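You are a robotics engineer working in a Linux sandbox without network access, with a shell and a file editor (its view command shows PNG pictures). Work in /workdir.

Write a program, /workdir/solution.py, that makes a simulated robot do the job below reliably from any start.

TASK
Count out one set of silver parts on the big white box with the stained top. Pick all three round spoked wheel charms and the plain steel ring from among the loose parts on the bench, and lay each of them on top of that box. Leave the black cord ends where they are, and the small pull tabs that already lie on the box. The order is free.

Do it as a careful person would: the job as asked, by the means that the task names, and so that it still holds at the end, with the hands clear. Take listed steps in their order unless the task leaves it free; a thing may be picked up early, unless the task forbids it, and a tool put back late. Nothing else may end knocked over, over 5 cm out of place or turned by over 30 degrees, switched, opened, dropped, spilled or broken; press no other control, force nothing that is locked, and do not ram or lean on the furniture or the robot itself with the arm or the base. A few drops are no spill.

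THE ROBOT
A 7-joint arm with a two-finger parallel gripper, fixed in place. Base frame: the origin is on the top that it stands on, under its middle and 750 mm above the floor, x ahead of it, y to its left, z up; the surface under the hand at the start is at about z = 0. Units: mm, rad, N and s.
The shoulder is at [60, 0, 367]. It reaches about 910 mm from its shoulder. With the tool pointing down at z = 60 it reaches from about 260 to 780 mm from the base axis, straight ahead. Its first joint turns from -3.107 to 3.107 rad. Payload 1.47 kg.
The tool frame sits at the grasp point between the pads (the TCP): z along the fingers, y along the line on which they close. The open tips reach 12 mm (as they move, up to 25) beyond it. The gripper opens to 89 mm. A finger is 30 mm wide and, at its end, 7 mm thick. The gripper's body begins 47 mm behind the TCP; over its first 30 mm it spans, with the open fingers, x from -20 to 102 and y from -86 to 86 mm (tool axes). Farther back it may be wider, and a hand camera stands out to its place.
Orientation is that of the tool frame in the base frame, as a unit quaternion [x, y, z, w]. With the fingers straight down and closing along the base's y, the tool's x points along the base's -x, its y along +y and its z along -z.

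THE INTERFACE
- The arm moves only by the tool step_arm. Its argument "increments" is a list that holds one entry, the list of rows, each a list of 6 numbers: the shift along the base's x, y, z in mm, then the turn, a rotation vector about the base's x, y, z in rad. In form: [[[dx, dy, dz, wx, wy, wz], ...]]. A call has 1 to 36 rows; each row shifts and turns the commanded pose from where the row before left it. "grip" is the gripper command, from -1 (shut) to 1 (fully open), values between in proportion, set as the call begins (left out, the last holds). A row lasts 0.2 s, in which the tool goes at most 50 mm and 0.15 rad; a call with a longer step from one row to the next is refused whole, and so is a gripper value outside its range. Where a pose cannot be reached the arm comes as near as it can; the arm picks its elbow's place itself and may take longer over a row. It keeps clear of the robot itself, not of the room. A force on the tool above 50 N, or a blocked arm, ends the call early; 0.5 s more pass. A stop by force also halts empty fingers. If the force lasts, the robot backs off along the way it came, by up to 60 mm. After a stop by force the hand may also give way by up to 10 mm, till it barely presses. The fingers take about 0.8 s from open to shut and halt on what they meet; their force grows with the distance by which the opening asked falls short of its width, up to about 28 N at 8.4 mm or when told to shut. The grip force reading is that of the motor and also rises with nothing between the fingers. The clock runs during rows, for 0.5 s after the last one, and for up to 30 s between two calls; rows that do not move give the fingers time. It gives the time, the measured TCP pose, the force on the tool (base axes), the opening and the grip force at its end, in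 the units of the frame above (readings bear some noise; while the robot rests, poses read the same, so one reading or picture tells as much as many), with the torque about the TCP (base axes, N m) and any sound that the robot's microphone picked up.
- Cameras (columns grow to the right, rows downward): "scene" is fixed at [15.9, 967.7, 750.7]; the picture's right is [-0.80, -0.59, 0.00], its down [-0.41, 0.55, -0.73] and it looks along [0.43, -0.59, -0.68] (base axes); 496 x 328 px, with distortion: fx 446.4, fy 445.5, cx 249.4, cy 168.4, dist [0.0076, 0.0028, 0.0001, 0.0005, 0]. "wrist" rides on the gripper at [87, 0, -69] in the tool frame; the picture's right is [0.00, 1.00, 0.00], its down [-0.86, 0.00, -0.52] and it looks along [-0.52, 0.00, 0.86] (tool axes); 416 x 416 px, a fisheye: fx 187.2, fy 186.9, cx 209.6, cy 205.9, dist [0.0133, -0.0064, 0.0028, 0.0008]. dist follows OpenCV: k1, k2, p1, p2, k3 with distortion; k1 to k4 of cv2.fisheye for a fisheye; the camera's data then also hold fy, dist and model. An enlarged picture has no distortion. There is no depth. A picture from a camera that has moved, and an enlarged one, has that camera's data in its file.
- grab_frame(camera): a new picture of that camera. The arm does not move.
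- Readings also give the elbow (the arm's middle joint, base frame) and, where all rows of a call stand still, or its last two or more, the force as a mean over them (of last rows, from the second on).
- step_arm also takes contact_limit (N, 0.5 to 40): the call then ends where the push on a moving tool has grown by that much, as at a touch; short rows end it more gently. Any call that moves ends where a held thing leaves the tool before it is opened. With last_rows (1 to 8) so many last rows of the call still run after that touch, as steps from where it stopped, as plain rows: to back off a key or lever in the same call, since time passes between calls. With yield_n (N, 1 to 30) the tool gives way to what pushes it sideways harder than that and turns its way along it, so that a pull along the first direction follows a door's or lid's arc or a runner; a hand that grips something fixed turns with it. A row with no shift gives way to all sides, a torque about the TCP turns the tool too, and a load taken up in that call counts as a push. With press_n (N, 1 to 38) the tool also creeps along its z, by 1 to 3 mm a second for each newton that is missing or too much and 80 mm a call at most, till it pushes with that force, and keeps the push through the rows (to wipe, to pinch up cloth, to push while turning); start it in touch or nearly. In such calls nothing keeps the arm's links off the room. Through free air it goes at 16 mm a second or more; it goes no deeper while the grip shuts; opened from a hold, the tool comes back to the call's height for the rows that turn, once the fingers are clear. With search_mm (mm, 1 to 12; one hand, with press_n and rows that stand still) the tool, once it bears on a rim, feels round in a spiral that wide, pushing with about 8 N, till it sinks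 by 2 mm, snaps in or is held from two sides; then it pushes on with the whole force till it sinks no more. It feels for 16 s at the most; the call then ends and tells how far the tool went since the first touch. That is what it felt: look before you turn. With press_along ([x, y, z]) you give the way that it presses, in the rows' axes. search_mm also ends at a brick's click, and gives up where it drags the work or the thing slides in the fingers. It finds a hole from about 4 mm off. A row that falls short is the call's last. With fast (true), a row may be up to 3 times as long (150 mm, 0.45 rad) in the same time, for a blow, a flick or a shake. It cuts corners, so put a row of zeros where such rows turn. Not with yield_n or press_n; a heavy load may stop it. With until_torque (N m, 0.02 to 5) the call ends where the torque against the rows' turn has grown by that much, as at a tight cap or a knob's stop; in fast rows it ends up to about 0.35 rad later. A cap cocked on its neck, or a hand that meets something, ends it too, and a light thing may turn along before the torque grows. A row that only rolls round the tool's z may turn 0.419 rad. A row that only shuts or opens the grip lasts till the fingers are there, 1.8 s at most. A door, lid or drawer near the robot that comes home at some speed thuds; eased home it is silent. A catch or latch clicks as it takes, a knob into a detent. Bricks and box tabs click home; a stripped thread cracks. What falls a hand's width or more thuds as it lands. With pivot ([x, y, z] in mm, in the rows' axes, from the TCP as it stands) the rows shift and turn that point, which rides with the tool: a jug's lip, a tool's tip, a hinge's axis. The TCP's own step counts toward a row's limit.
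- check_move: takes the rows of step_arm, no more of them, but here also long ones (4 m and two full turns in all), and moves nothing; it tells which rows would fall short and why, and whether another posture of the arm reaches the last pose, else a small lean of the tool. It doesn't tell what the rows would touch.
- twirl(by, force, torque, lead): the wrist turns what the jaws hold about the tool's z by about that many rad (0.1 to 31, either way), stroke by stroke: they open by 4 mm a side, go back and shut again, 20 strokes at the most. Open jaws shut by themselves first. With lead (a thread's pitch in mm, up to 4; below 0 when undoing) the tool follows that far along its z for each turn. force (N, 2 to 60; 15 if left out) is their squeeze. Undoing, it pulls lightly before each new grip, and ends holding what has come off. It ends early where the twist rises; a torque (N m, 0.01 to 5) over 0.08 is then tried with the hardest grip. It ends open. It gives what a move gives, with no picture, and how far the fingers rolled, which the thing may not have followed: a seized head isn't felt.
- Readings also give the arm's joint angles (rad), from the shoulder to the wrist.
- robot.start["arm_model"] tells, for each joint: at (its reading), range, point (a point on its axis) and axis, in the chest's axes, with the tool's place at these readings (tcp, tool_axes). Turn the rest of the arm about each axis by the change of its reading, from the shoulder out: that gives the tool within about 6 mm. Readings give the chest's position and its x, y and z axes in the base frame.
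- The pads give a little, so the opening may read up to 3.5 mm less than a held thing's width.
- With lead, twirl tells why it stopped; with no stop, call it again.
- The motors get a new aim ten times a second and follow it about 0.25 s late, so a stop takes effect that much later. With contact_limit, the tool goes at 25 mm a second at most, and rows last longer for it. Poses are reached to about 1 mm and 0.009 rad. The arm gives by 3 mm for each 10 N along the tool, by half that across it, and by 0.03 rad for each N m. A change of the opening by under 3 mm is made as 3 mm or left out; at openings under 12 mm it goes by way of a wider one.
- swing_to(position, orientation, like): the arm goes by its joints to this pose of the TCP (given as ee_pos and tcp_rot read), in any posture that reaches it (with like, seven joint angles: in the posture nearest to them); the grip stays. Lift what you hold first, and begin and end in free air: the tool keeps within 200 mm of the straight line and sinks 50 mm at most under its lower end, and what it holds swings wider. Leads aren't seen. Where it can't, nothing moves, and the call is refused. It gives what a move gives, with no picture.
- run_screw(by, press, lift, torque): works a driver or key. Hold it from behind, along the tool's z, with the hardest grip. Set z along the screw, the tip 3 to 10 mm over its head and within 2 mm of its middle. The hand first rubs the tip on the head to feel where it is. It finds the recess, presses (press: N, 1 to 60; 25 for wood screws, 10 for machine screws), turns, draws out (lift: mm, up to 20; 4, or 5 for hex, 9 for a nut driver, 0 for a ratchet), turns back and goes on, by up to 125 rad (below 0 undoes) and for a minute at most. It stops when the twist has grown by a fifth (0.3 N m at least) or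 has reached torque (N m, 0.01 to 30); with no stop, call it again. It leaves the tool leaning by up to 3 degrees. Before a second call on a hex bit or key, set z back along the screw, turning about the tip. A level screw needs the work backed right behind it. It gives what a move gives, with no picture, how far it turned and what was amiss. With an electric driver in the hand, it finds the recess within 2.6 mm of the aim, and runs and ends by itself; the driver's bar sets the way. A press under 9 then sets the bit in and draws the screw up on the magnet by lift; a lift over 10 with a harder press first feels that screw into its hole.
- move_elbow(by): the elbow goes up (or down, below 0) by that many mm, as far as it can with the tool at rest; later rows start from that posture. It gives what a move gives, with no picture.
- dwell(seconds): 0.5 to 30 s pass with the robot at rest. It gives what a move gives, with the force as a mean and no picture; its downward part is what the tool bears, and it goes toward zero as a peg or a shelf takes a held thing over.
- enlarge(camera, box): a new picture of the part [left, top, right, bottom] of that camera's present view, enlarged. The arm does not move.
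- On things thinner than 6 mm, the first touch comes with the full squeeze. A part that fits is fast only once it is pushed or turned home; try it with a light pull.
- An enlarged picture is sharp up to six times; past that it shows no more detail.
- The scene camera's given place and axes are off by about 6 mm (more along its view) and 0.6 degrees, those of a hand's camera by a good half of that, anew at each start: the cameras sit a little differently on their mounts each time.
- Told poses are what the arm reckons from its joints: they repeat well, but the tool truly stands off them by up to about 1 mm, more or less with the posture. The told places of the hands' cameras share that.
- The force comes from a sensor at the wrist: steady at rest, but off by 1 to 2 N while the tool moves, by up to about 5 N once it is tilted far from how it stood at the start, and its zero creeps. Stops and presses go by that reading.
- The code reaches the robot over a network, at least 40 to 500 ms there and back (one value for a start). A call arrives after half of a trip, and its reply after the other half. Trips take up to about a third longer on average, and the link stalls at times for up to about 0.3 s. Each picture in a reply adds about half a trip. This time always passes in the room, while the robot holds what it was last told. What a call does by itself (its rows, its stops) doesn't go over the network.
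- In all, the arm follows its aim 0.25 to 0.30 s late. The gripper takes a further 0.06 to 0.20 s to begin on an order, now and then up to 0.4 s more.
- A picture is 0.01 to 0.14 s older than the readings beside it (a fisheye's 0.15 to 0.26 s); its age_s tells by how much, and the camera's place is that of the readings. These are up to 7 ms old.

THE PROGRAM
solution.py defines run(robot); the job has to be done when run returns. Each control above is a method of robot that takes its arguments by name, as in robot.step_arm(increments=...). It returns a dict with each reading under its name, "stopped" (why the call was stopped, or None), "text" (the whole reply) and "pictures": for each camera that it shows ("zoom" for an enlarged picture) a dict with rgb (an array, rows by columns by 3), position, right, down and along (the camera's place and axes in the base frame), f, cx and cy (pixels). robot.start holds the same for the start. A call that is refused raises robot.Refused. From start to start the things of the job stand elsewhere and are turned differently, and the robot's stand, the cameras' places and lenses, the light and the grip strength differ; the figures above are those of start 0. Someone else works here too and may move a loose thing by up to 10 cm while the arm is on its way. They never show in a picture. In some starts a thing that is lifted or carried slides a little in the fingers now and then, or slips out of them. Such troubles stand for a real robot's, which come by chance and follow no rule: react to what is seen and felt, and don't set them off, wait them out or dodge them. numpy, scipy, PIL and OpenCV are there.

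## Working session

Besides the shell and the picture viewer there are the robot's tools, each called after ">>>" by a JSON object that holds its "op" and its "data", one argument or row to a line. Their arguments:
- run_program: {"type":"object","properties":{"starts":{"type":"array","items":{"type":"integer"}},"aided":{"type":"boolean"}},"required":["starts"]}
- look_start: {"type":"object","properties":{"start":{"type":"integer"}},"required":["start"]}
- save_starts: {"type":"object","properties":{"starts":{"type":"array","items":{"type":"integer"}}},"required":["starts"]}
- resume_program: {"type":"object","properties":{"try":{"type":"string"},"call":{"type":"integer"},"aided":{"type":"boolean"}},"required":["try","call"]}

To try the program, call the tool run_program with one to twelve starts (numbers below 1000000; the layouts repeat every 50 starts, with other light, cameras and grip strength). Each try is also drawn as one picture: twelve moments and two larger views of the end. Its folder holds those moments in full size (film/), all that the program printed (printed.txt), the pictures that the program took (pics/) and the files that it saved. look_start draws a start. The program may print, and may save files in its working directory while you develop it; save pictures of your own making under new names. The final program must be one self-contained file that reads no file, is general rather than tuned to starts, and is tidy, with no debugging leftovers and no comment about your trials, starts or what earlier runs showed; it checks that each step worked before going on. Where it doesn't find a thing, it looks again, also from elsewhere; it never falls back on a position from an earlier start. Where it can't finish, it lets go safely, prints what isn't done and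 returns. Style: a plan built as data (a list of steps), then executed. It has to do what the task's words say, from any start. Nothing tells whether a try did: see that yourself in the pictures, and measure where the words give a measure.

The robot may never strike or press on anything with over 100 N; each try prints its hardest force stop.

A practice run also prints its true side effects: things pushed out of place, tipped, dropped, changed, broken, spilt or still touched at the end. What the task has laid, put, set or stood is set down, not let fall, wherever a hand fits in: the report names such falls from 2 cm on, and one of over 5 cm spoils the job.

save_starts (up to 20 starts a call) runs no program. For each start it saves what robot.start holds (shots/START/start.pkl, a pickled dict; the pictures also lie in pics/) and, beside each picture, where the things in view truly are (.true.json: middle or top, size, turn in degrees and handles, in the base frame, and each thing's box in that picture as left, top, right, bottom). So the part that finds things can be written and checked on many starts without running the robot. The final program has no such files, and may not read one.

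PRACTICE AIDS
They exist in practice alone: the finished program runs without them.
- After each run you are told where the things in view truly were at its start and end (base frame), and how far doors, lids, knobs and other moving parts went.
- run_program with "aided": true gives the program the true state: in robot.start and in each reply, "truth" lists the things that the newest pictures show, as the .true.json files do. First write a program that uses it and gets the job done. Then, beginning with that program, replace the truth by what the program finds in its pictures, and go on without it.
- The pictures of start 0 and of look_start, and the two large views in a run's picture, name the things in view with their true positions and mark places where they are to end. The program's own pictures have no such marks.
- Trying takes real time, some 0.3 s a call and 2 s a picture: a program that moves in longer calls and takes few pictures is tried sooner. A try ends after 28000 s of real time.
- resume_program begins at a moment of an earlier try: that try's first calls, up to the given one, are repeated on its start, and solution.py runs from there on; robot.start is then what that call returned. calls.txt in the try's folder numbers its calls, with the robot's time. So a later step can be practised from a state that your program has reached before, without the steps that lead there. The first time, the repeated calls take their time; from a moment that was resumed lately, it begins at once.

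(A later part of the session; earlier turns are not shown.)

```bash
cd /workdir; sed -n 800,1175p dev/main.py
```

```text
    def square_up(self):
        self.rise()
        self.send(self.rows([backed(self.pose, BOX_VIEW_HEIGHT)], STRIDE))
        pose = viewpoint(self.pose[:2], BOX_VIEW_HEIGHT)
        axes = tool_axes(pose)
        self.reading = self.robot.swing_to(position=(pose[:3] - TIP * axes[:, 2]).tolist(),
                                           orientation=Rotation.from_matrix(axes).as_quat().tolist(),
                                           like=[float(azimuth(pose)), 0.0, 0.0, 2.0, 0.0, 1.0, 0.0])

    def feel(self, pose):
        """Go slowly towards the pose, up to the first light touch if there is one."""
        self.send(self.rows([pose], 2), contact_limit=2.5)

    def touch(self, pose, early=5.0):
        """Come down gently on what should be felt at the pose's height, or at most that much above it."""
        way = (pose - self.pose)[:3]
        stopped = self.send(self.rows([shifted(pose, -7 * way[:2] / way[2], up=-7)], 3), contact_limit=3)
        if not stopped or "as was asked" not in stopped or not -6 < self.pose[2] - pose[2] < early:
            raise Setback("the fingers did not touch down at the expected height")

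    def open(self, gap):
        self.send(np.zeros((1, 6)), grip=2 * gap / FULL_GAP - 1)

    def pinch(self):
        """Shut the fingers while they bear lightly on the bench, so that the pads get under a thin part's equator."""
        self.send(np.zeros((3, 6)), press_n=4)
        self.send(np.zeros((5, 6)), press_n=4, grip=-1)

    def drag(self, shift):
        count = int(length(shift) / 5) + 1
        rows = np.vstack([np.zeros((2, 6)), np.tile([*shift / count, 0, 0, 0, 0], (count, 1))])
        self.send(rows, press_n=3, press_along=[0, 0, -1])

    def holds_by_rim(self, kind):
        return abs(self.reading["finger_gap"] - 2 * RADIUS[kind]) < 4

    def is_empty(self):
        return self.reading["finger_gap"] < 0.3

    def settle(self):
        self.reading = self.robot.dwell(seconds=0.5)

    def picture(self, camera):
        return self.robot.grab_frame(camera=camera)["pictures"][camera]

    def close_up(self, xy, level):
        """An enlarged picture from the hand's camera that takes in these points."""
        start = self.robot.start
        back = Rotation.from_quat(start["tcp_rot"]) * self.rotation.inv()
        camera = View(start["pictures"]["wrist"])
        local = camera.local(back.apply(at_height(xy, level) - self.reading["ee_pos"]) + start["ee_pos"])
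        flat = local[:, :2] / np.maximum(local[:, 2:], 1)
        low, high = flat.min(0).clip(-1.6, 1.2), flat.max(0).clip(-1.2, 1.6)
        window = at_height(np.array(list(product(*zip(low, high)))), 1.0)
        inner = np.sort(camera.pixels(window), axis=0)[1:3]
        return self.robot.enlarge(camera="wrist", box=inner.round().astype(int).ravel().tolist())["pictures"]["zoom"]


# ---------------------------------------------------------------- the job

class Job:
    def __init__(self, robot):
        self.arm, self.world = Arm(robot), World()
        self.world.bench_pictures.append(robot.start["pictures"]["wrist"])
        self.focus = None          # where the search for a missing part begins
        self.search_twist = 0.0
        self.box_sides = cycle([0.0, -0.3, 0.3])
        self.tried = []            # places at which the hand has gone for a part
        self.way_back = None       # while a part is held: its kind and the pose it was taken in

    def look_from(self, pose):
        if not self.arm.is_square():
            self.arm.square_up()
        self.arm.travel(pose)
        self.arm.settle()

    def look_at_bench(self, centre, radius, height):
        self.look_from(viewpoint(centre, height, self.world.viewing_twist(centre, self.search_twist)))
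        self.world.map_bench(self.arm.picture("wrist"))
        view = self.world.hand_view(self.arm.close_up(centre + (radius + 15) * around(16), BENCH))
        self.world.note_bench(view, centre, radius)
        return view

    def look_at_box(self, xy):
        """Measure the box and what lies on it from above; returns whether the box is near that place."""
        arm, world = self.arm, self.world
        side = next(self.box_sides)
        self.look_from(viewpoint(xy - 150 * heading(azimuth(xy) + side), BOX_VIEW_HEIGHT, side, lean=0.3))
        picture = arm.picture("wrist")
        box = spot_box(world.hand_view(picture), xy, 450)
        corners = np.array(list(product((-1, 1), repeat=2)))
        if box is not None:
            box = fit_box(world.hand_view(arm.close_up(box_points(box, 1.15 * corners), BOX_TOP)), box)
        if box is None:
            return False
        world.box = box
        halves = [box_points(box, corners * [0.6, 1.05] + [end, 0]) for end in (-0.5, 0.5)]
        world.note_box_top([(world.hand_view(arm.close_up(half, BOX_TOP)), half.mean(0), 145) for half in halves])
        world.map_bench(picture)
        return True

    def find_box(self):
        """Spot the box from afar and confirm it from above, moving the arm aside if it is not seen."""
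        arm = self.arm
        for swing in (0.0, -0.6, 1.2):
            if swing:
                self.look_from(viewpoint(SHOULDER[:2] + 400 * heading(azimuth(arm.pose) + swing), SURVEY_HEIGHT))
            for camera, make_view in (("scene", View), ("wrist", self.world.hand_view)):
                guess = spot_box(make_view(arm.picture(camera)), SHOULDER[:2], 1100)
                if guess is not None and self.look_at_box(guess[:2]):
                    return
        raise Setback("the box is not to be seen")

    def check_box(self, added=0):
        """See the box afresh, and from other sides too if fewer parts show on it than should."""
        expected = self.world.count_on_box() + added
        for _ in range(3):
            if not self.look_at_box(self.world.box[:2]):
                self.find_box()
            if self.world.count_on_box() >= expected:
                break

    def search(self):
        """Look over one more patch of bench; when none is left, begin again with the camera on the other side."""
        world = self.world
        focus = world.box[:2] if self.focus is None else self.focus
        centre = world.next_patch(focus)
        if centre is None:
            self.search_anew(focus)
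            self.search_twist = 2.0 if self.search_twist <= 0 else -2.0
            return self.check_box()
        world.searched |= length(world.grid.xy - centre) < 100
        view = self.look_at_bench(centre, PATCH, SURVEY_HEIGHT)
        if self.focus is not None and not world.has_found_all():
            standing = [found for found in find_upright_parts(view, centre, PATCH) if world.free_bench(found[0]) > 8]
            for xy, facing in self.parts_at_wall(centre) + standing:
                if world.from_others(xy, BENCH, None) > 0 and self.tries_at(xy) < 2:
                    return self.lay_flat(xy, facing)

    def parts_at_wall(self, xy):
        """The middle and the facing of each part that is upright at the foot of the box's wall near this place."""
        world = self.world
        foot, facing = nearest_wall(world.box, xy)
        if length(foot - xy) > PATCH:
            return []
        bearing, stand = np.arctan2(facing[1], facing[0]), foot + 190 * facing
        self.look_from(viewpoint(stand, TRAVEL_HEIGHT, twist=(bearing - azimuth(stand)) % np.pi - np.pi / 2))
        strip = foot + np.array(list(product((-30, 50), (-PATCH, PATCH)))) @ turned(bearing).T
        view = world.hand_view(self.arm.close_up(strip, BENCH))
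        return [(part.xy, facing) for part in find_leaning_parts(view, foot, facing, PATCH)]

    def search_anew(self, xy):
        self.focus = xy
        self.world.searched[:] = False

    def miss(self, part, reason):
        """Forget a part that has gone missing, and have the search for it begin where it was."""
        self.world.forget(part)
        self.search_anew(part.xy)
        return Setback(f"the {part.kind} {reason}")

    def calibrate(self):
        """Find how the hand's camera sits on its mount by looking at one part from several places."""
        world = self.world
        parts = [thing for thing in world.things if thing.kind in WANTED]
        if not parts:
            return self.search()
        part = min(parts, key=lambda part: abs(stretch(part.xy) - 500) - 300 * part.score)
        sightings, z = [], part.level + PART_HEIGHT / 2
        for twist, offset in CALIBRATION_STANCES:
            above = part.xy + turned(azimuth(part.xy) + twist) @ offset
            self.look_from(viewpoint(above, TRAVEL_HEIGHT, twist))
            view = View(self.arm.close_up(part.xy + 60 * around(8), part.level))
            sightings += [(view.picture, view.local(at_height(seen.xy, z)), z)
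                          for seen in find_parts(view, part.xy, 22, part.level) if seen.kind == part.kind][:1]
        if len(sightings) < len(CALIBRATION_STANCES) - 1:
            raise self.miss(part, "is no longer where it was")
        error, spread = fit_mount(sightings)
        if spread > 2.5:
            raise Setback("the sightings disagree")
        world.mount_error = error
        self.check_box()

    def tries_at(self, xy):
        return sum(length(xy - place) < 10 for place in self.tried)

    def advance(self, kind):
        """Do the next thing that brings one more part of this kind onto the box."""
        world = self.world
        parts = [thing for thing in world.things
                 if thing.kind == kind and not world.is_laid(thing) and self.tries_at(thing.xy) < 5]
        if not parts:
            return self.search()
        part = min(parts, key=lambda one: self.tries_at(one.xy) + length(one.xy - world.box[:2]) / 2000 - one.score / 2)
        self.tried.append(part.xy)
        if part.level == BOX_TOP:
            return self.slide(part)
        part = self.inspect(part)
        lay = world.plan_lay(part)
        if lay is None:
            self.check_box()
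            raise Setback("no free place on the box was seen within reach")
        grasp = world.plan_grasp(part, lay[3], ROOMY if self.tries_at(part.xy) > 1 else WARY)
        if grasp is None:
            return self.slide(part)
        self.transfer(part, grasp, lay)

    def inspect(self, part):
        """The part as it shows from close above, with its surroundings noted afresh."""
        world = self.world
        self.look_at_bench(part.xy, 105, TRAVEL_HEIGHT)
        for seen in world.things:
            if seen.kind == part.kind and seen.level == BENCH and length(seen.xy - part.xy) < 30:
                return seen
        raise self.miss(part, "is no longer where it was")

    def lay_flat(self, xy, facing):
        """Tip over what may be a part on its edge, and see what lies there then."""
        arm, world = self.arm, self.world
        self.tried.append(xy)
        route = world.plan_pull(xy) if outside_box(world.box, xy) < WALL_ZONE else None
        if route is None:
            self.topple(xy, facing)
        else:
            self.pull_out(route, nearest_wall(world.box, xy)[1])
        arm.rise()
        arm.open(FULL_GAP)
        self.look_at_bench(xy, PATCH, TRAVEL_HEIGHT)
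        world.searched &= length(world.grid.xy - xy) > 100

    def topple(self, xy, facing):
        """Brush over the part with the shut fingertips."""
        arm, plan = self.arm, self.world.plan_topple(xy, facing)
        if plan is None:
            raise Setback("the hand cannot get at what may be a part on its edge")
        start, shift = plan
        arm.open(0.0)
        arm.travel(shifted(start, up=NEAR))
        arm.feel(start)
        arm.go(shifted(arm.pose, shift, up=-2), step=5, contact_limit=8)

    def pull_out(self, route, facing):
        """Feel for the wall, take the part by its rim, and let go of it tilted and clear of the wall."""
        arm = self.arm
        arm.open(PULL_GAP)
        arm.travel(shifted(route[0], 7 * facing))
        arm.feel(shifted(route[0], -5 * facing))
        arm.open(0.0)
        arm.go(*route[1:], step=10)
        arm.open(PULL_GAP)

    def slide(self, part):
        """Draw the part to a better place with the fingertips, and see where it has got to."""
        arm, world = self.arm, self.world
        plan = world.plan_slide(part)
        if plan is None:
            raise Setback(f"the hand cannot get at a {part.kind}")
        press, shift = plan
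        world.presses.append(press)
        arm.open(PRESS_GAP[part.kind])
        arm.travel(backed(press, press[2] + 7))
        arm.touch(press)
        arm.drag(shift)
        arm.go(shifted(arm.pose, up=8))
        arm.rise()
        arm.open(FULL_GAP)
        self.search_anew(part.xy)
        if part.level == BOX_TOP:
            self.check_box()
        else:
            self.look_at_bench(part.xy + shift / 2, 120, TRAVEL_HEIGHT)

    def transfer(self, part, grasp, lay):
        """Pick the part up, carry it over and set it down, then see what lies on the box."""
        arm, world = self.arm, self.world
        route = world.plan_carry(part, grasp, lay)
        arm.open(2 * RADIUS[part.kind] + GRASP_PLAY)
        self.look_from(shifted(grasp, up=NEAR))
        view = world.hand_view(arm.close_up(part.xy + 35 * around(8), BENCH), mask_hand=False)
        seen = [seen for seen in find_parts(view, part.xy, 8, BENCH) if seen.kind == part.kind]
        if not seen:
            raise self.miss(part, "is not between the fingers")
        grasp = shifted(grasp, (seen[0].xy - part.xy) / 2)
        arm.creep(shifted(grasp, up=12))
        arm.touch(grasp)
        arm.pinch()
        if not arm.holds_by_rim(part.kind):
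            arm.open(2 * RADIUS[part.kind] + GRASP_PLAY)
            raise self.miss(part, "was not caught by the fingers")
        world.forget(part)
        self.way_back = part.kind, grasp
        arm.go(*route)
        self.set_down(part.kind, lay)
        self.search_anew(lay[:2])
        self.check_box(added=1)

    def set_down(self, kind, pose):
        """Let go once the part bears on what is under it; it may have turned in the fingers on the way."""
        arm, box = self.arm, self.world.box
        arm.touch(pose, early=NEAR)
        on_edge = not arm.holds_by_rim(kind)
        arm.open(2 * RADIUS[kind] + RELEASE_PLAY)
        self.way_back = None
        if on_edge and outside_box(box, pose[:2]) < 0:  # one finger tips it over, towards the middle of the box
            sideways = heading(pose[3] + np.pi / 2) * (RADIUS[kind] + RELEASE_PLAY + 2)
            arm.creep(shifted(arm.pose, np.copysign(1, sideways @ (box[:2] - pose[:2])) * sideways))
        arm.go(backed(arm.pose, arm.pose[2] + NEAR), step=10)
        arm.rise()
        arm.open(FULL_GAP)

    def recover(self):
        """Put a part that is still held back where it was taken, and get the empty hand clear."""
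        arm = self.arm
        arm.settle()
        was_carrying = self.way_back is not None
        if was_carrying:
            kind, grasp = self.way_back
            self.search_anew(arm.pose[:2] if arm.is_empty() else grasp[:2])
            if not arm.is_empty():
                arm.travel(shifted(grasp, up=NEAR))
                self.set_down(kind, grasp)
            self.way_back = None
        arm.rise()
        arm.open(FULL_GAP)
        if was_carrying:
            self.check_box()

    def withdraw(self):
        self.arm.travel(viewpoint(SHOULDER[:2] + 380 * heading(azimuth(self.arm.pose)), SURVEY_HEIGHT))

    def is_clear(self):
        return self.arm.pose[2] > TRAVEL_HEIGHT and stretch(self.arm.pose) < 400


def make_plan(job):
    world = job.world

    def laying(name, kind, count):
        return Step(name, partial(job.advance, kind), partial(world.has_laid, kind, count), 24)

    return [
        Step("find the stained box", job.find_box, lambda: world.box is not None, 2, vital=True),
        Step("find the parts", job.search, world.has_found_all, 14),
        Step("calibrate the hand's camera", job.calibrate, lambda: world.mount_error is not None, 4),
        *(laying(f"lay {kind} {n + 1} of {count} on the box", kind, n + 1)
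          for kind, count in WANTED.items() for n in range(count)),
        *(laying(f"count {count} {kind} on the box", kind, count) for kind, count in WANTED.items()),
        Step("take the hand away", job.withdraw, job.is_clear, 2),
    ]


def execute(step, job, errors):
    """Act until the step's check passes or its tries are used up; returns whether it is done."""
    for _ in range(step.tries):
        if step.done():
            break
        for act in (step.act, job.recover, job.recover):
            try:
                act()
                break
            except errors as setback:
                print(f"{step.name}: {setback}")
    return step.done()


def run(robot):
    job = Job(robot)
    for step in make_plan(job):
        if not execute(step, job, (Setback, robot.Refused)):
            print("Not done:", step.name)
            if step.vital:
                break
    for kind, count in WANTED.items():
        laid = sum(job.world.has_laid(kind, n + 1) for n in range(count))
        print(f"{kind}: {laid} of {count} on the box" + ("" if laid == count else " - the job is not done"))
```

>>> {"op": "run_program", "data": {
  "starts": [300,301,302,303,304,305,306,307,308,309,310,312]
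}}

```text
start 300: the program ran to its end; ended at 310 s after 166 calls; force stops 0; side effects: none; picture: runs/049_start300/film.png
truly, at the start (base frame, mm): wheel charm middle [360.0, 240.0, 2.0], turned -52.0 degrees; white counting box top top [671.0, 651.0, 90.0], turned -93.0 degrees; wheel charm middle [305.0, 581.0, 2.0], turned 147.0 degrees; wheel charm middle [416.0, 304.0, 2.0], turned -37.0 degrees; steel ring middle [348.0, 578.0, 2.0], turned 59.0 degrees; small glue bottle middle [590.0, 113.0, 9.0], turned -109.0 degrees; blue tissue pack middle [714.0, 120.0, 23.0]; cord end middle [593.0, 250.0, 9.0], turned 12.0 degrees; zip pull tab middle [585.0, 266.0, 14.0], turned 9.0 degrees; zip pull tab middle [609.0, 276.0, 16.0], turned -115.0 degrees; zip pull tab middle [643.0, 283.0, 15.0], turned 39.0 degrees; teardrop zip puller middle [611.0, 314.0, 12.0], turned 80.0 degrees; long zip puller middle [560.0, 341.0, 17.0], turned 2.0 degrees; zip pull tab middle [593.0, 331.0, 16.0], turned 10.0 degrees; zip pull tab middle [684.0, 273.0, 14.0], turned -130.0 degrees; zip pull tab middle [630.0, 312.0, 10.0], turned -1.0 degrees
truly, at the end (base frame, mm): wheel charm middle [628.0, 575.0, 92.0], turned -51.0 degrees; white counting box top top [671.0, 651.0, 90.0], turned -93.0 degrees; wheel charm middle [590.0, 615.0, 92.0], turned 149.0 degrees; wheel charm middle [595.0, 658.0, 92.0], turned -142.0 degrees; steel ring middle [584.0, 580.0, 92.0], turned 104.0 degrees; cord end middle [270.0, 400.0, 5.0], turned -50.0 degrees; long zip puller middle [560.0, 341.0, 17.0], turned 2.0 degrees; cord end middle [569.0, 287.0, 9.0], turned 36.0 degrees; cord end middle [575.0, 261.0, 9.0], turned -50.0 degrees; cord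 end middle [570.0, 317.0, 9.0], turned -89.0 degrees; cord end middle [574.0, 303.0, 9.0], turned 24.0 degrees; zip pull tab middle [585.0, 266.0, 14.0], turned 9.0 degrees; cord end middle [579.0, 279.0, 9.0], turned 44.0 degrees; zip pull tab middle [582.0, 317.0, 15.0], turned -137.0 degrees; zip pull tab middle [556.0, 382.0, 11.0], turned -162.0 degrees; cord end middle [566.0, 354.0, 9.0], turned -4.0 degrees
[166] steel ring: 1 of 1 on the box
[166] wheel charm: 3 of 3 on the box
calls 166 clock 310.2 slides 1

start 301: the program ran to its end; ended at 338 s after 171 calls; force stops 0; side effects: none; picture: runs/049_start301/film.png
truly, at the start (base frame, mm): wheel charm middle [336.0, 299.0, 2.0], turned -132.0 degrees; white counting box top top [671.0, 652.0, 90.0], turned -93.0 degrees; wheel charm middle [307.0, 633.0, 2.0], turned 21.0 degrees; wheel charm middle [452.0, 320.0, 2.0], turned -85.0 degrees; steel ring middle [318.0, 544.0, 2.0], turned 110.0 degrees; cord end middle [270.0, 400.0, 5.0], turned -50.0 degrees; cord end middle [380.0, 530.0, 5.0], turned -90.0 degrees
truly, at the end (base frame, mm): wheel charm middle [637.0, 601.0, 92.0], turned -134.0 degrees; white counting box top top [671.0, 652.0, 90.0], turned -93.0 degrees; wheel charm middle [588.0, 618.0, 92.0], turned 18.0 degrees; wheel charm middle [619.0, 563.0, 92.0], turned -160.0 degrees; steel ring middle [582.0, 582.0, 92.0], turned 111.0 degrees; cord end middle [270.0, 400.0, 5.0], turned -50.0 degrees; cord end middle [555.0, 289.0, 9.0], turned 52.0 degrees; long zip puller middle [560.0, 342.0, 17.0], turned 2.0 degrees; cord end middle [569.0, 287.0, 9.0], turned 36.0 degrees; cord end middle [575.0, 261.0, 9.0], turned -50.0 degrees; cord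 end middle [570.0, 317.0, 9.0], turned -89.0 degrees; cord end middle [574.0, 303.0, 9.0], turned 24.0 degrees; zip pull tab middle [585.0, 266.0, 14.0], turned 9.0 degrees; cord end middle [579.0, 280.0, 9.0], turned 44.0 degrees; zip pull tab middle [582.0, 317.0, 15.0], turned -137.0 degrees; zip pull tab middle [556.0, 382.0, 11.0], turned -162.0 degrees
[171] steel ring: 1 of 1 on the box
[171] wheel charm: 3 of 3 on the box
calls 171 clock 338.1 slides 1

start 302: the program ran to its end; ended at 405 s after 238 calls; force stops 0; side effects: none; picture: runs/049_start302/film.png
truly, at the start (base frame, mm): wheel charm middle [274.0, 214.0, 2.0], turned -38.0 degrees; white counting box top top [723.0, 340.0, 90.0], turned -138.0 degrees; wheel charm middle [445.0, 584.0, 2.0], turned -76.0 degrees; wheel charm middle [456.0, 510.0, 2.0], turned -159.0 degrees; steel ring middle [555.0, 548.0, 2.0], turned -34.0 degrees; open parts carton middle [526.0, 135.0, 72.0], turned -135.0 degrees; zip pull tab middle [465.0, 63.0, 14.0], turned -175.0 degrees; zip pull tab middle [443.0, 99.0, 15.0], turned -6.0 degrees; zip pull tab middle [484.0, 49.0, 14.0], turned -150.0 degrees; zip pull tab middle [457.0, 97.0, 14.0], turned -50.0 degrees; zip pull tab middle [494.0, 71.0, 14.0], turned 139.0 degrees; zip pull tab middle [481.0, 100.0, 14.0], turned -151.0 degrees; zip pull tab middle [502.0, 93.0, 15.0], turned -24.0 degrees; zip pull tab middle [507.0, 52.0, 14.0], turned 52.0 degrees; zip pull tab middle [426.0, 118.0, 15.0], turned 119.0 degrees; zip pull tab middle [414.0, 118.0, 16.0], turned -160.0 degrees
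truly, at the end (base frame, mm): wheel charm middle [697.0, 308.0, 92.0], turned -104.0 degrees; white counting box top top [723.0, 340.0, 90.0], turned -138.0 degrees; wheel charm middle [611.0, 346.0, 92.0], turned -76.0 degrees; wheel charm middle [657.0, 339.0, 92.0], turned -157.0 degrees; steel ring middle [647.0, 386.0, 92.0], turned 29.0 degrees; long zip puller middle [425.0, 199.0, 17.0], turned -43.0 degrees; zip pull tab middle [414.0, 199.0, 14.0], turned 19.0 degrees; zip pull tab middle [423.0, 166.0, 15.0], turned 178.0 degrees; zip pull tab middle [441.0, 168.0, 16.0], turned -35.0 degrees; cord end middle [397.0, 186.0, 9.0], turned -34.0 degrees; cord end middle [384.0, 179.0, 9.0], turned -16.0 degrees; zip pull tab middle [452.0, 206.0, 16.0], turned -70.0 degrees; cord end middle [385.0, 166.0, 9.0], turned 7.0 degrees; cord end middle [415.0, 175.0, 9.0], turned -134.0 degrees; zip pull tab middle [389.0, 128.0, 14.0], turned -36.0 degrees; cord end middle [393.0, 154.0, 9.0], turned -9.0 degrees
[81] lay steel ring 1 of 1 on the box: stopped in row 4: the held thing left the tool; the commanded pose is now the measured one
[108] lay steel ring 1 of 1 on the box: stopped in row 7: the held thing left the tool; the commanded pose is now the measured one
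[238] steel ring: 1 of 1 on the box
[238] wheel charm: 3 of 3 on the box
calls 238 clock 405.2 slides 2

start 303: the program ran to its end; ended at 300 s after 172 calls; force stops 0; side effects: none; picture: runs/049_start303/film.png
truly, at the start (base frame, mm): wheel charm middle [339.0, 480.0, 2.0], turned 46.0 degrees; white counting box top top [671.0, 651.0, 90.0], turned -93.0 degrees; wheel charm middle [366.0, 639.0, 2.0], turned 74.0 degrees; wheel charm middle [431.0, 249.0, 2.0], turned -27.0 degrees; steel ring middle [450.0, 382.0, 2.0], turned -78.0 degrees; cord end middle [545.0, 298.0, 9.0], turned 29.0 degrees; long zip puller middle [560.0, 341.0, 17.0], turned 2.0 degrees; cord end middle [549.0, 312.0, 9.0], turned 11.0 degrees; cord end middle [538.0, 371.0, 9.0], turned 84.0 degrees; cord end middle [555.0, 289.0, 9.0], turned 52.0 degrees; cord end middle [550.0, 363.0, 9.0], turned 72.0 degrees; zip pull tab middle [582.0, 317.0, 15.0], turned -137.0 degrees; zip pull tab middle [574.0, 365.0, 16.0], turned -25.0 degrees; zip pull tab middle [556.0, 382.0, 11.0], turned -162.0 degrees; cord end middle [569.0, 287.0, 9.0], turned 36.0 degrees; cord end middle [545.0, 393.0, 9.0], turned 77.0 degrees
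truly, at the end (base frame, mm): wheel charm middle [621.0, 569.0, 92.0], turned 42.0 degrees; white counting box top top [671.0, 651.0, 90.0], turned -93.0 degrees; wheel charm middle [588.0, 621.0, 92.0], turned 75.0 degrees; wheel charm middle [643.0, 604.0, 92.0], turned -41.0 degrees; steel ring middle [581.0, 581.0, 92.0], turned -90.0 degrees; cord end middle [270.0, 400.0, 5.0], turned -50.0 degrees; cord end middle [545.0, 298.0, 9.0], turned 29.0 degrees; cord end middle [549.0, 312.0, 9.0], turned 11.0 degrees; cord end middle [555.0, 289.0, 9.0], turned 52.0 degrees; cord end middle [538.0, 371.0, 9.0], turned 84.0 degrees; long zip puller middle [560.0, 341.0, 17.0], turned 2.0 degrees; cord end middle [569.0, 287.0, 9.0], turned 36.0 degrees; cord end middle [550.0, 363.0, 9.0], turned 72.0 degrees; cord end middle [575.0, 261.0, 9.0], turned -50.0 degrees; cord end middle [570.0, 317.0, 9.0], turned -89.0 degrees; cord end middle [574.0, 303.0, 9.0], turned 24.0 degrees
[172] steel ring: 1 of 1 on the box
[172] wheel charm: 3 of 3 on the box
calls 172 clock 299.7 slides 2

start 304: the program ran to its end; ended at 316 s after 168 calls; force stops 0; side effects: none; picture: runs/049_start304/film.png
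truly, at the start (base frame, mm): wheel charm middle [447.0, 404.0, 2.0], turned -164.0 degrees; white counting box top top [671.0, 651.0, 90.0], turned -93.0 degrees; wheel charm middle [346.0, 455.0, 2.0], turned 33.0 degrees; wheel charm middle [421.0, 269.0, 2.0], turned -126.0 degrees; steel ring middle [332.0, 357.0, 2.0], turned 35.0 degrees; cord end middle [270.0, 400.0, 5.0], turned -50.0 degrees; cord end middle [380.0, 530.0, 5.0], turned -90.0 degrees
truly, at the end (base frame, mm): wheel charm middle [594.0, 618.0, 92.0], turned -166.0 degrees; white counting box top top [671.0, 651.0, 90.0], turned -93.0 degrees; wheel charm middle [591.0, 663.0, 92.0], turned 14.0 degrees; wheel charm middle [624.0, 572.0, 92.0], turned 148.0 degrees; steel ring middle [582.0, 583.0, 92.0], turned 36.0 degrees; cord end middle [270.0, 400.0, 5.0], turned -50.0 degrees; long zip puller middle [560.0, 341.0, 17.0], turned 2.0 degrees; cord end middle [569.0, 287.0, 9.0], turned 36.0 degrees; cord end middle [575.0, 261.0, 9.0], turned -50.0 degrees; cord end middle [570.0, 317.0, 9.0], turned -89.0 degrees; cord end middle [574.0, 303.0, 9.0], turned 24.0 degrees; zip pull tab middle [585.0, 266.0, 14.0], turned 9.0 degrees; cord end middle [579.0, 279.0, 9.0], turned 44.0 degrees; zip pull tab middle [582.0, 317.0, 15.0], turned -137.0 degrees; zip pull tab middle [556.0, 382.0, 11.0], turned -162.0 degrees; cord end middle [566.0, 354.0, 9.0], turned -4.0 degrees
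[168] steel ring: 1 of 1 on the box
[168] wheel charm: 3 of 3 on the box
calls 168 clock 315.6 slides 1

start 305: the program ran to its end; ended at 58 s after 24 calls; force stops 0; side effects: none; picture: runs/049_start305/film.png
truly, at the start (base frame, mm): wheel charm middle [360.0, 439.0, 2.0], turned 39.0 degrees; white counting box top top [723.0, 340.0, 90.0], turned -138.0 degrees; wheel charm middle [559.0, 504.0, 2.0], turned 96.0 degrees; wheel charm middle [230.0, 347.0, 2.0], turned -7.0 degrees; steel ring middle [313.0, 404.0, 2.0], turned 169.0 degrees; zip pull tab middle [389.0, 128.0, 14.0], turned -36.0 degrees; zip pull tab middle [414.0, 118.0, 16.0], turned -160.0 degrees; zip pull tab middle [426.0, 118.0, 15.0], turned 119.0 degrees; cord end middle [384.0, 111.0, 9.0], turned -33.0 degrees; cord end middle [395.0, 142.0, 9.0], turned -1.0 degrees; cord end middle [393.0, 154.0, 9.0], turned -9.0 degrees; cord end middle [402.0, 100.0, 9.0], turned -25.0 degrees; zip pull tab middle [423.0, 166.0, 15.0], turned 178.0 degrees; cord end middle [410.0, 129.0, 9.0], turned -80.0 degrees; cord end middle [385.0, 166.0, 9.0], turned 7.0 degrees; cord end middle [420.0, 133.0, 9.0], turned -82.0 degrees
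truly, at the end (base frame, mm): wheel charm middle [360.0, 439.0, 2.0], turned 39.0 degrees; white counting box top top [723.0, 340.0, 90.0], turned -138.0 degrees; wheel charm middle [559.0, 504.0, 2.0], turned 96.0 degrees; wheel charm middle [230.0, 347.0, 2.0], turned -7.0 degrees; steel ring middle [313.0, 404.0, 2.0], turned 169.0 degrees; cord end middle [262.0, 446.0, 5.0], turned -95.0 degrees
[10] find the stained box: the box is not to be seen
[22] find the stained box: the box is not to be seen
[24] Not done: find the stained box
[24] steel ring: 0 of 1 on the box - the job is not done
[24] wheel charm: 0 of 3 on the box - the job is not done
calls 24 clock 57.7 slides 0

start 306: the program ran to its end; ended at 284 s after 152 calls; force stops 0; side effects: none; picture: runs/049_start306/film.png
truly, at the start (base frame, mm): wheel charm middle [420.0, 511.0, 2.0], turned 11.0 degrees; white counting box top top [671.0, 651.0, 90.0], turned -93.0 degrees; wheel charm middle [412.0, 247.0, 2.0], turned -168.0 degrees; wheel charm middle [323.0, 367.0, 2.0], turned -32.0 degrees; steel ring middle [302.0, 608.0, 2.0], turned 96.0 degrees; cord end middle [270.0, 400.0, 5.0], turned -50.0 degrees; cord end middle [380.0, 530.0, 5.0], turned -90.0 degrees; cord end middle [538.0, 371.0, 9.0], turned 84.0 degrees; cord end middle [543.0, 413.0, 9.0], turned 25.0 degrees; cord end middle [545.0, 393.0, 9.0], turned 77.0 degrees; cord end middle [550.0, 363.0, 9.0], turned 72.0 degrees; zip pull tab middle [556.0, 382.0, 11.0], turned -162.0 degrees; cord end middle [547.0, 445.0, 9.0], turned -51.0 degrees; cord end middle [544.0, 460.0, 9.0], turned 0.0 degrees; long zip puller middle [560.0, 341.0, 17.0], turned 2.0 degrees; cord end middle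 [560.0, 421.0, 9.0], turned -30.0 degrees
truly, at the end (base frame, mm): wheel charm middle [590.0, 622.0, 92.0], turned -94.0 degrees; white counting box top top [671.0, 651.0, 90.0], turned -93.0 degrees; wheel charm middle [616.0, 566.0, 92.0], turned -152.0 degrees; wheel charm middle [639.0, 599.0, 92.0], turned -28.0 degrees; steel ring middle [582.0, 585.0, 92.0], turned 95.0 degrees; cord end middle [270.0, 400.0, 5.0], turned -50.0 degrees; cord end middle [538.0, 371.0, 9.0], turned 84.0 degrees; long zip puller middle [560.0, 341.0, 17.0], turned 2.0 degrees; cord end middle [569.0, 287.0, 9.0], turned 36.0 degrees; cord end middle [550.0, 363.0, 9.0], turned 72.0 degrees; cord end middle [575.0, 261.0, 9.0], turned -50.0 degrees; cord end middle [570.0, 317.0, 9.0], turned -89.0 degrees; cord end middle [574.0, 303.0, 9.0], turned 24.0 degrees; zip pull tab middle [585.0, 266.0, 14.0], turned 9.0 degrees; cord end middle [579.0, 279.0, 9.0], turned 44.0 degrees; zip pull tab middle [582.0, 317.0, 15.0], turned -137.0 degrees
[152] steel ring: 1 of 1 on the box
[152] wheel charm: 3 of 3 on the box
calls 152 clock 283.4 slides 0

start 307: the program ran to its end; ended at 267 s after 152 calls; force stops 0; side effects: none; picture: runs/049_start307/film.png
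truly, at the start (base frame, mm): wheel charm middle [397.0, 272.0, 2.0], turned 107.0 degrees; white counting box top top [671.0, 651.0, 90.0], turned -93.0 degrees; wheel charm middle [304.0, 545.0, 2.0], turned 26.0 degrees; wheel charm middle [407.0, 356.0, 2.0], turned 51.0 degrees; steel ring middle [441.0, 577.0, 2.0], turned 16.0 degrees; small glue bottle middle [590.0, 113.0, 9.0], turned -109.0 degrees; blue tissue pack middle [714.0, 120.0, 23.0]; cord end middle [593.0, 250.0, 9.0], turned 12.0 degrees; zip pull tab middle [585.0, 266.0, 14.0], turned 9.0 degrees; zip pull tab middle [609.0, 276.0, 16.0], turned -115.0 degrees; cord end middle [599.0, 281.0, 9.0], turned -36.0 degrees; zip pull tab middle [618.0, 285.0, 15.0], turned 164.0 degrees; cord end middle [603.0, 291.0, 9.0], turned -37.0 degrees; zip pull tab middle [643.0, 283.0, 15.0], turned 39.0 degrees; cord end middle [671.0, 256.0, 9.0], turned 73.0 degrees; cord end middle [667.0, 274.0, 9.0], turned 61.0 degrees
truly, at the end (base frame, mm): wheel charm middle [614.0, 600.0, 92.0], turned 89.0 degrees; white counting box top top [671.0, 651.0, 90.0], turned -93.0 degrees; wheel charm middle [650.0, 618.0, 92.0], turned 26.0 degrees; wheel charm middle [592.0, 646.0, 92.0], turned 50.0 degrees; steel ring middle [583.0, 581.0, 92.0], turned 14.0 degrees; cord end middle [270.0, 400.0, 5.0], turned -50.0 degrees; long zip puller middle [560.0, 341.0, 17.0], turned 2.0 degrees; cord end middle [569.0, 287.0, 9.0], turned 36.0 degrees; cord end middle [575.0, 261.0, 9.0], turned -50.0 degrees; cord end middle [570.0, 317.0, 9.0], turned -89.0 degrees; cord end middle [574.0, 303.0, 9.0], turned 24.0 degrees; zip pull tab middle [585.0, 266.0, 14.0], turned 9.0 degrees; cord end middle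 [579.0, 279.0, 9.0], turned 44.0 degrees; zip pull tab middle [582.0, 317.0, 15.0], turned -137.0 degrees; zip pull tab middle [556.0, 382.0, 11.0], turned -162.0 degrees; cord end middle [566.0, 354.0, 9.0], turned -4.0 degrees
[152] steel ring: 1 of 1 on the box
[152] wheel charm: 3 of 3 on the box
calls 152 clock 266.9 slides 0

start 308: the program ran to its end; ended at 356 s after 210 calls; force stops 0; side effects: none; picture: runs/049_start308/film.png
truly, at the start (base frame, mm): wheel charm middle [300.0, 273.0, 2.0], turned 97.0 degrees; white counting box top top [723.0, 340.0, 90.0], turned -138.0 degrees; wheel charm middle [477.0, 482.0, 2.0], turned -166.0 degrees; wheel charm middle [342.0, 471.0, 2.0], turned -167.0 degrees; steel ring middle [254.0, 289.0, 2.0], turned 27.0 degrees; cord end middle [262.0, 446.0, 5.0], turned -95.0 degrees; cord end middle [431.0, 460.0, 5.0], turned -135.0 degrees; zip pull tab middle [451.0, 230.0, 11.0], turned 153.0 degrees; long zip puller middle [425.0, 199.0, 17.0], turned -43.0 degrees; zip pull tab middle [452.0, 206.0, 16.0], turned -70.0 degrees; teardrop zip puller middle [463.0, 207.0, 14.0], turned 167.0 degrees; zip pull tab middle [488.0, 222.0, 16.0], turned 125.0 degrees; zip pull tab middle [617.0, 276.0, 91.0], turned -65.0 degrees; zip pull tab middle [441.0, 168.0, 16.0], turned -35.0 degrees; long zip puller middle [461.0, 173.0, 18.0], turned -20.0 degrees; long zip puller middle [474.0, 180.0, 14.0], turned -107.0 degrees
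truly, at the end (base frame, mm): wheel charm middle [675.0, 341.0, 92.0], turned -80.0 degrees; white counting box top top [723.0, 340.0, 90.0], turned -138.0 degrees; wheel charm middle [611.0, 350.0, 92.0], turned -166.0 degrees; wheel charm middle [654.0, 386.0, 92.0], turned -167.0 degrees; steel ring middle [583.0, 332.0, 92.0], turned 112.0 degrees; long zip puller middle [425.0, 199.0, 17.0], turned -43.0 degrees; zip pull tab middle [414.0, 199.0, 14.0], turned 19.0 degrees; zip pull tab middle [423.0, 166.0, 15.0], turned 178.0 degrees; zip pull tab middle [441.0, 168.0, 16.0], turned -35.0 degrees; cord end middle [397.0, 186.0, 9.0], turned -34.0 degrees; cord end middle [384.0, 179.0, 9.0], turned -16.0 degrees; zip pull tab middle [452.0, 206.0, 16.0], turned -70.0 degrees; cord end middle [385.0, 166.0, 9.0], turned 7.0 degrees; cord end middle [415.0, 175.0, 9.0], turned -134.0 degrees; long zip puller middle [461.0, 173.0, 18.0], turned -20.0 degrees; cord end middle [393.0, 154.0, 9.0], turned -9.0 degrees
[53] lay steel ring 1 of 1 on the box: stopped in row 6: the held thing left the tool; the commanded pose is now the measured one
[171] lay wheel charm 3 of 3 on the box: stopped in row 15: the held thing left the tool; the commanded pose is now the measured one
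[210] steel ring: 1 of 1 on the box
[210] wheel charm: 3 of 3 on the box
calls 210 clock 355.7 slides 1

start 309: the program ran to its end; ended at 263 s after 153 calls; force stops 0; side effects: none; picture: runs/049_start309/film.png
truly, at the start (base frame, mm): wheel charm middle [445.0, 545.0, 2.0], turned -92.0 degrees; white counting box top top [671.0, 651.0, 90.0], turned -93.0 degrees; wheel charm middle [394.0, 241.0, 2.0], turned -80.0 degrees; wheel charm middle [418.0, 318.0, 2.0], turned -133.0 degrees; steel ring middle [329.0, 286.0, 2.0], turned 88.0 degrees; cord end middle [270.0, 400.0, 5.0], turned -50.0 degrees; long zip puller middle [604.0, 348.0, 18.0], turned 25.0 degrees; zip pull tab middle [628.0, 334.0, 15.0], turned -33.0 degrees; zip pull tab middle [643.0, 283.0, 15.0], turned 39.0 degrees; cord end middle [380.0, 530.0, 5.0], turned -90.0 degrees; small glue bottle middle [590.0, 113.0, 9.0], turned -109.0 degrees; zip pull tab middle [641.0, 350.0, 16.0], turned 32.0 degrees; open parts carton middle [677.0, 367.0, 72.0], turned -90.0 degrees; teardrop zip puller middle [651.0, 376.0, 14.0], turned -12.0 degrees; zip pull tab middle [684.0, 273.0, 14.0], turned -130.0 degrees; zip pull tab middle [699.0, 299.0, 14.0], turned -176.0 degrees
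truly, at the end (base frame, mm): wheel charm middle [592.0, 618.0, 92.0], turned -167.0 degrees; white counting box top top [671.0, 651.0, 90.0], turned -93.0 degrees; wheel charm middle [635.0, 584.0, 92.0], turned -84.0 degrees; wheel charm middle [669.0, 606.0, 92.0], turned 117.0 degrees; steel ring middle [586.0, 580.0, 92.0], turned 86.0 degrees; cord end middle [270.0, 400.0, 5.0], turned -50.0 degrees; long zip puller middle [560.0, 341.0, 17.0], turned 2.0 degrees; cord end middle [569.0, 287.0, 9.0], turned 36.0 degrees; cord end middle [575.0, 261.0, 9.0], turned -50.0 degrees; cord end middle [570.0, 317.0, 9.0], turned -89.0 degrees; cord end middle [574.0, 303.0, 9.0], turned 24.0 degrees; zip pull tab middle [585.0, 266.0, 14.0], turned 9.0 degrees; cord end middle [579.0, 279.0, 9.0], turned 44.0 degrees; zip pull tab middle [582.0, 317.0, 15.0], turned -137.0 degrees; zip pull tab middle [556.0, 382.0, 11.0], turned -162.0 degrees; cord end middle [566.0, 354.0, 9.0], turned -4.0 degrees
[143] lay wheel charm 3 of 3 on the box: the fingers did not touch down at the expected height
[153] steel ring: 1 of 1 on the box
[153] wheel charm: 3 of 3 on the box
calls 153 clock 262.8 slides 0

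start 310: the program ran to its end; ended at 292 s after 172 calls; force stops 0; side effects: none; picture: runs/049_start310/film.png
truly, at the start (base frame, mm): wheel charm middle [315.0, 262.0, 2.0], turned -3.0 degrees; white counting box top top [671.0, 651.0, 90.0], turned -93.0 degrees; wheel charm middle [315.0, 560.0, 2.0], turned -114.0 degrees; wheel charm middle [434.0, 270.0, 2.0], turned 153.0 degrees; steel ring middle [432.0, 555.0, 2.0], turned -99.0 degrees; cord end middle [270.0, 400.0, 5.0], turned -50.0 degrees; cord end middle [380.0, 530.0, 5.0], turned -90.0 degrees
truly, at the end (base frame, mm): wheel charm middle [650.0, 609.0, 92.0], turned -3.0 degrees; white counting box top top [671.0, 651.0, 90.0], turned -93.0 degrees; wheel charm middle [588.0, 616.0, 92.0], turned -113.0 degrees; wheel charm middle [633.0, 570.0, 92.0], turned 167.0 degrees; steel ring middle [581.0, 581.0, 92.0], turned -115.0 degrees; cord end middle [270.0, 400.0, 5.0], turned -50.0 degrees; long zip puller middle [560.0, 341.0, 17.0], turned 2.0 degrees; cord end middle [569.0, 287.0, 9.0], turned 36.0 degrees; cord end middle [575.0, 261.0, 9.0], turned -50.0 degrees; cord end middle [570.0, 317.0, 9.0], turned -89.0 degrees; cord end middle [574.0, 303.0, 9.0], turned 24.0 degrees; zip pull tab middle [585.0, 266.0, 14.0], turned 9.0 degrees; cord end middle [579.0, 279.0, 9.0], turned 44.0 degrees; zip pull tab middle [582.0, 317.0, 15.0], turned -137.0 degrees; zip pull tab middle [556.0, 382.0, 11.0], turned -162.0 degrees; cord end middle [566.0, 354.0, 9.0], turned -4.0 degrees
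[172] steel ring: 1 of 1 on the box
[172] wheel charm: 3 of 3 on the box
calls 172 clock 291.7 slides 1

start 312: the program ran to its end; ended at 286 s after 168 calls; force stops 0; side effects: none; picture: runs/049_start312/film.png
truly, at the start (base frame, mm): wheel charm middle [368.0, 431.0, 2.0], turned -86.0 degrees; white counting box top top [723.0, 340.0, 90.0], turned -138.0 degrees; wheel charm middle [314.0, 262.0, 2.0], turned 120.0 degrees; wheel charm middle [345.0, 379.0, 2.0], turned 67.0 degrees; steel ring middle [441.0, 549.0, 2.0], turned -43.0 degrees; open parts carton middle [526.0, 135.0, 72.0], turned -135.0 degrees; long zip puller middle [461.0, 173.0, 18.0], turned -20.0 degrees; zip pull tab middle [414.0, 118.0, 16.0], turned -160.0 degrees; zip pull tab middle [426.0, 118.0, 15.0], turned 119.0 degrees; zip pull tab middle [441.0, 168.0, 16.0], turned -35.0 degrees; zip pull tab middle [468.0, 145.0, 15.0], turned -78.0 degrees; zip pull tab middle [443.0, 99.0, 15.0], turned -6.0 degrees; zip pull tab middle [441.0, 155.0, 13.0], turned -17.0 degrees; teardrop zip puller middle [467.0, 174.0, 16.0], turned 31.0 degrees; zip pull tab middle [423.0, 166.0, 15.0], turned 178.0 degrees; zip pull tab middle [489.0, 147.0, 16.0], turned -13.0 degrees
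truly, at the end (base frame, mm): wheel charm middle [641.0, 372.0, 92.0], turned -85.0 degrees; white counting box top top [723.0, 340.0, 90.0], turned -138.0 degrees; wheel charm middle [629.0, 310.0, 92.0], turned 44.0 degrees; wheel charm middle [684.0, 337.0, 92.0], turned 64.0 degrees; steel ring middle [609.0, 353.0, 92.0], turned -42.0 degrees; open parts carton middle [526.0, 135.0, 72.0], turned -135.0 degrees; zip pull tab middle [414.0, 118.0, 16.0], turned -160.0 degrees; zip pull tab middle [423.0, 166.0, 15.0], turned 178.0 degrees; zip pull tab middle [441.0, 168.0, 16.0], turned -35.0 degrees; zip pull tab middle [426.0, 118.0, 15.0], turned 119.0 degrees; zip pull tab middle [389.0, 128.0, 14.0], turned -36.0 degrees; long zip puller middle [425.0, 199.0, 17.0], turned -43.0 degrees; long zip puller middle [461.0, 173.0, 18.0], turned -20.0 degrees; zip pull tab middle [441.0, 155.0, 13.0], turned -17.0 degrees; teardrop zip puller middle [442.0, 144.0, 12.0], turned 35.0 degrees; zip pull tab middle [414.0, 199.0, 14.0], turned 19.0 degrees
[168] steel ring: 1 of 1 on the box
[168] wheel charm: 3 of 3 on the box
calls 168 clock 285.9 slides 1
```

```bash
cd /workdir/runs/049_start305; ls . pics; cat log.txt | head -40; cat calls.txt | cut -c1-200 | head -30; echo; grep -n -B12 -A12 "expected height" ../049_start309/log.txt | cut -c1-260
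```

```text
.:
calls.txt
film
film.png
log.txt
pics
printed.txt
solution.py

pics:
000_scene.json
000_scene.png
000_wrist.json
000_wrist.png
001_scene.json
001_scene.png
002_wrist.json
002_wrist.png
006_scene.json
006_scene.png
007_wrist.json
007_wrist.png
011_scene.json
011_scene.png
012_wrist.json
012_wrist.png
016_scene.json
016_scene.png
017_wrist.json
017_wrist.png
021_scene.json
021_scene.png
022_wrist.json
022_wrist.png
026_scene.json
026_scene.png
027_wrist.json
027_wrist.png
[1 t=0.0] SPOT None 1100
[2 t=0.0] SPOT None 1100
[5 t=12.4] SPOT None 1100
[6 t=12.4] SPOT None 1100
[9 t=21.8] SPOT None 1100
[10 t=21.8] SPOT None 1100
[10 t=21.8] PRINT find the stained box: the box is not to be seen
[13 t=29.0] SPOT None 1100
[14 t=29.0] SPOT None 1100
[17 t=38.3] SPOT None 1100
[18 t=38.3] SPOT None 1100
[21 t=49.1] SPOT None 1100
[22 t=49.1] SPOT None 1100
[22 t=49.1] PRINT find the stained box: the box is not to be seen
[24 t=57.7] PRINT Not done: find the stained box
[24 t=57.7] PRINT steel ring: 0 of 1 on the box - the job is not done
[24 t=57.7] PRINT wheel charm: 0 of 3 on the box - the job is not done
1 0.1 s grab_frame
2 2.5 s grab_frame
3 11.3 s step_arm
4 12.4 s dwell
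5 12.5 s grab_frame
6 15.0 s grab_frame
7 20.7 s step_arm
8 21.8 s dwell
9 21.9 s grab_frame
10 24.5 s grab_frame
11 28.2 s dwell
12 29.0 s step_arm
13 29.2 s grab_frame
14 31.6 s grab_frame
15 37.1 s step_arm
16 38.3 s dwell
17 38.4 s grab_frame
18 41.5 s grab_frame
19 48.0 s step_arm
20 49.1 s dwell
21 49.2 s grab_frame
22 52.4 s grab_frame
23 56.8 s dwell
24 57.7 s step_arm

47-[116 t=201.3] send 8 {'contact_limit': 3} -> [665.86 603.25  99.31   0.79   0.63] gap 32.5 F [-0.2, 0.6, 0.1] stopped in row 7: the force on the tool changed by as much a
48-[126 t=209.5] box [673.18 652.12   1.52]  wh(594,618)s0.88eNone wh(671,606)s0.83eNone st(587,580)s0.75eNone tabs 405
49-[130 t=217.5] bench [395.7  240.65] 105 wh(396,241)s0.82eNone co(383,530) co(272,400)
50-[130 t=217.5] lay [634.56 584.04  96.81   1.06   0.47]
51-[130 t=217.5] grasp wheel charm [396.18 240.62   0.     1.06   0.  ] 6.0
52-[130 t=217.5] route [[396.2, 240.6, 16.0, 1.1, 0.0], [365.4, 262.3, 16.0, 1.1, 0.0], [469.1, 613.2, 22.8, 1.1, 0.5], [508.5, 606.3, 112.8, 1.1, 0.5], [634.6, 584.0, 112.8, 1.1, 0.5]]
53-[135 t=234.4] send 32 {'contact_limit': 4} -> [396.25 239.77  23.8    1.06  -0.  ] gap 46.8 F [0.0, 0.4, -0.1] 
54-[137 t=235.5] near [('wh', [-0.6, -1.4], 0.7, 'None')]
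55-[138 t=236.8] send 3 {'contact_limit': 4} -> [396.22 240.36  12.     1.06  -0.  ] gap 46.8 F [-0.1, 0.0, -0.3] 
56-[139 t=238.8] send 7 {'contact_limit': 3} -> [395.62 239.86  -0.4    1.06  -0.  ] gap 46.8 F [0.1, 0.2, 0.4] stopped in row 7: the force on the tool changed by as much a
57-[141 t=242.4] send 5 {'press_n': 4, 'grip': -1} -> [395.9  240.5    0.8    1.06   0.  ] gap 32.5 F [-0.9, 1.3, 5.1] 
58-[143 t=248.0] send 7 {'contact_limit': 3} -> [634.47 584.35 100.73   1.05   0.47] gap 0.0 F [-0.1, 0.1, -0.5] stopped in row 5: the held thing left the tool; the commande
59:[143 t=248.0] PRINT lay wheel charm 3 of 3 on the box: the fingers did not touch down at the expected height
60-[152 t=254.7] box [672.87 652.58   1.52]  wh(671,606)s0.87eNone wh(594,618)s0.84eNone wh(637,584)s0.80eNone st(587,580)s0.78eNone tabs 409
61-[153 t=262.8] PRINT steel ring: 1 of 1 on the box
62-[153 t=262.8] PRINT wheel charm: 3 of 3 on the box
```

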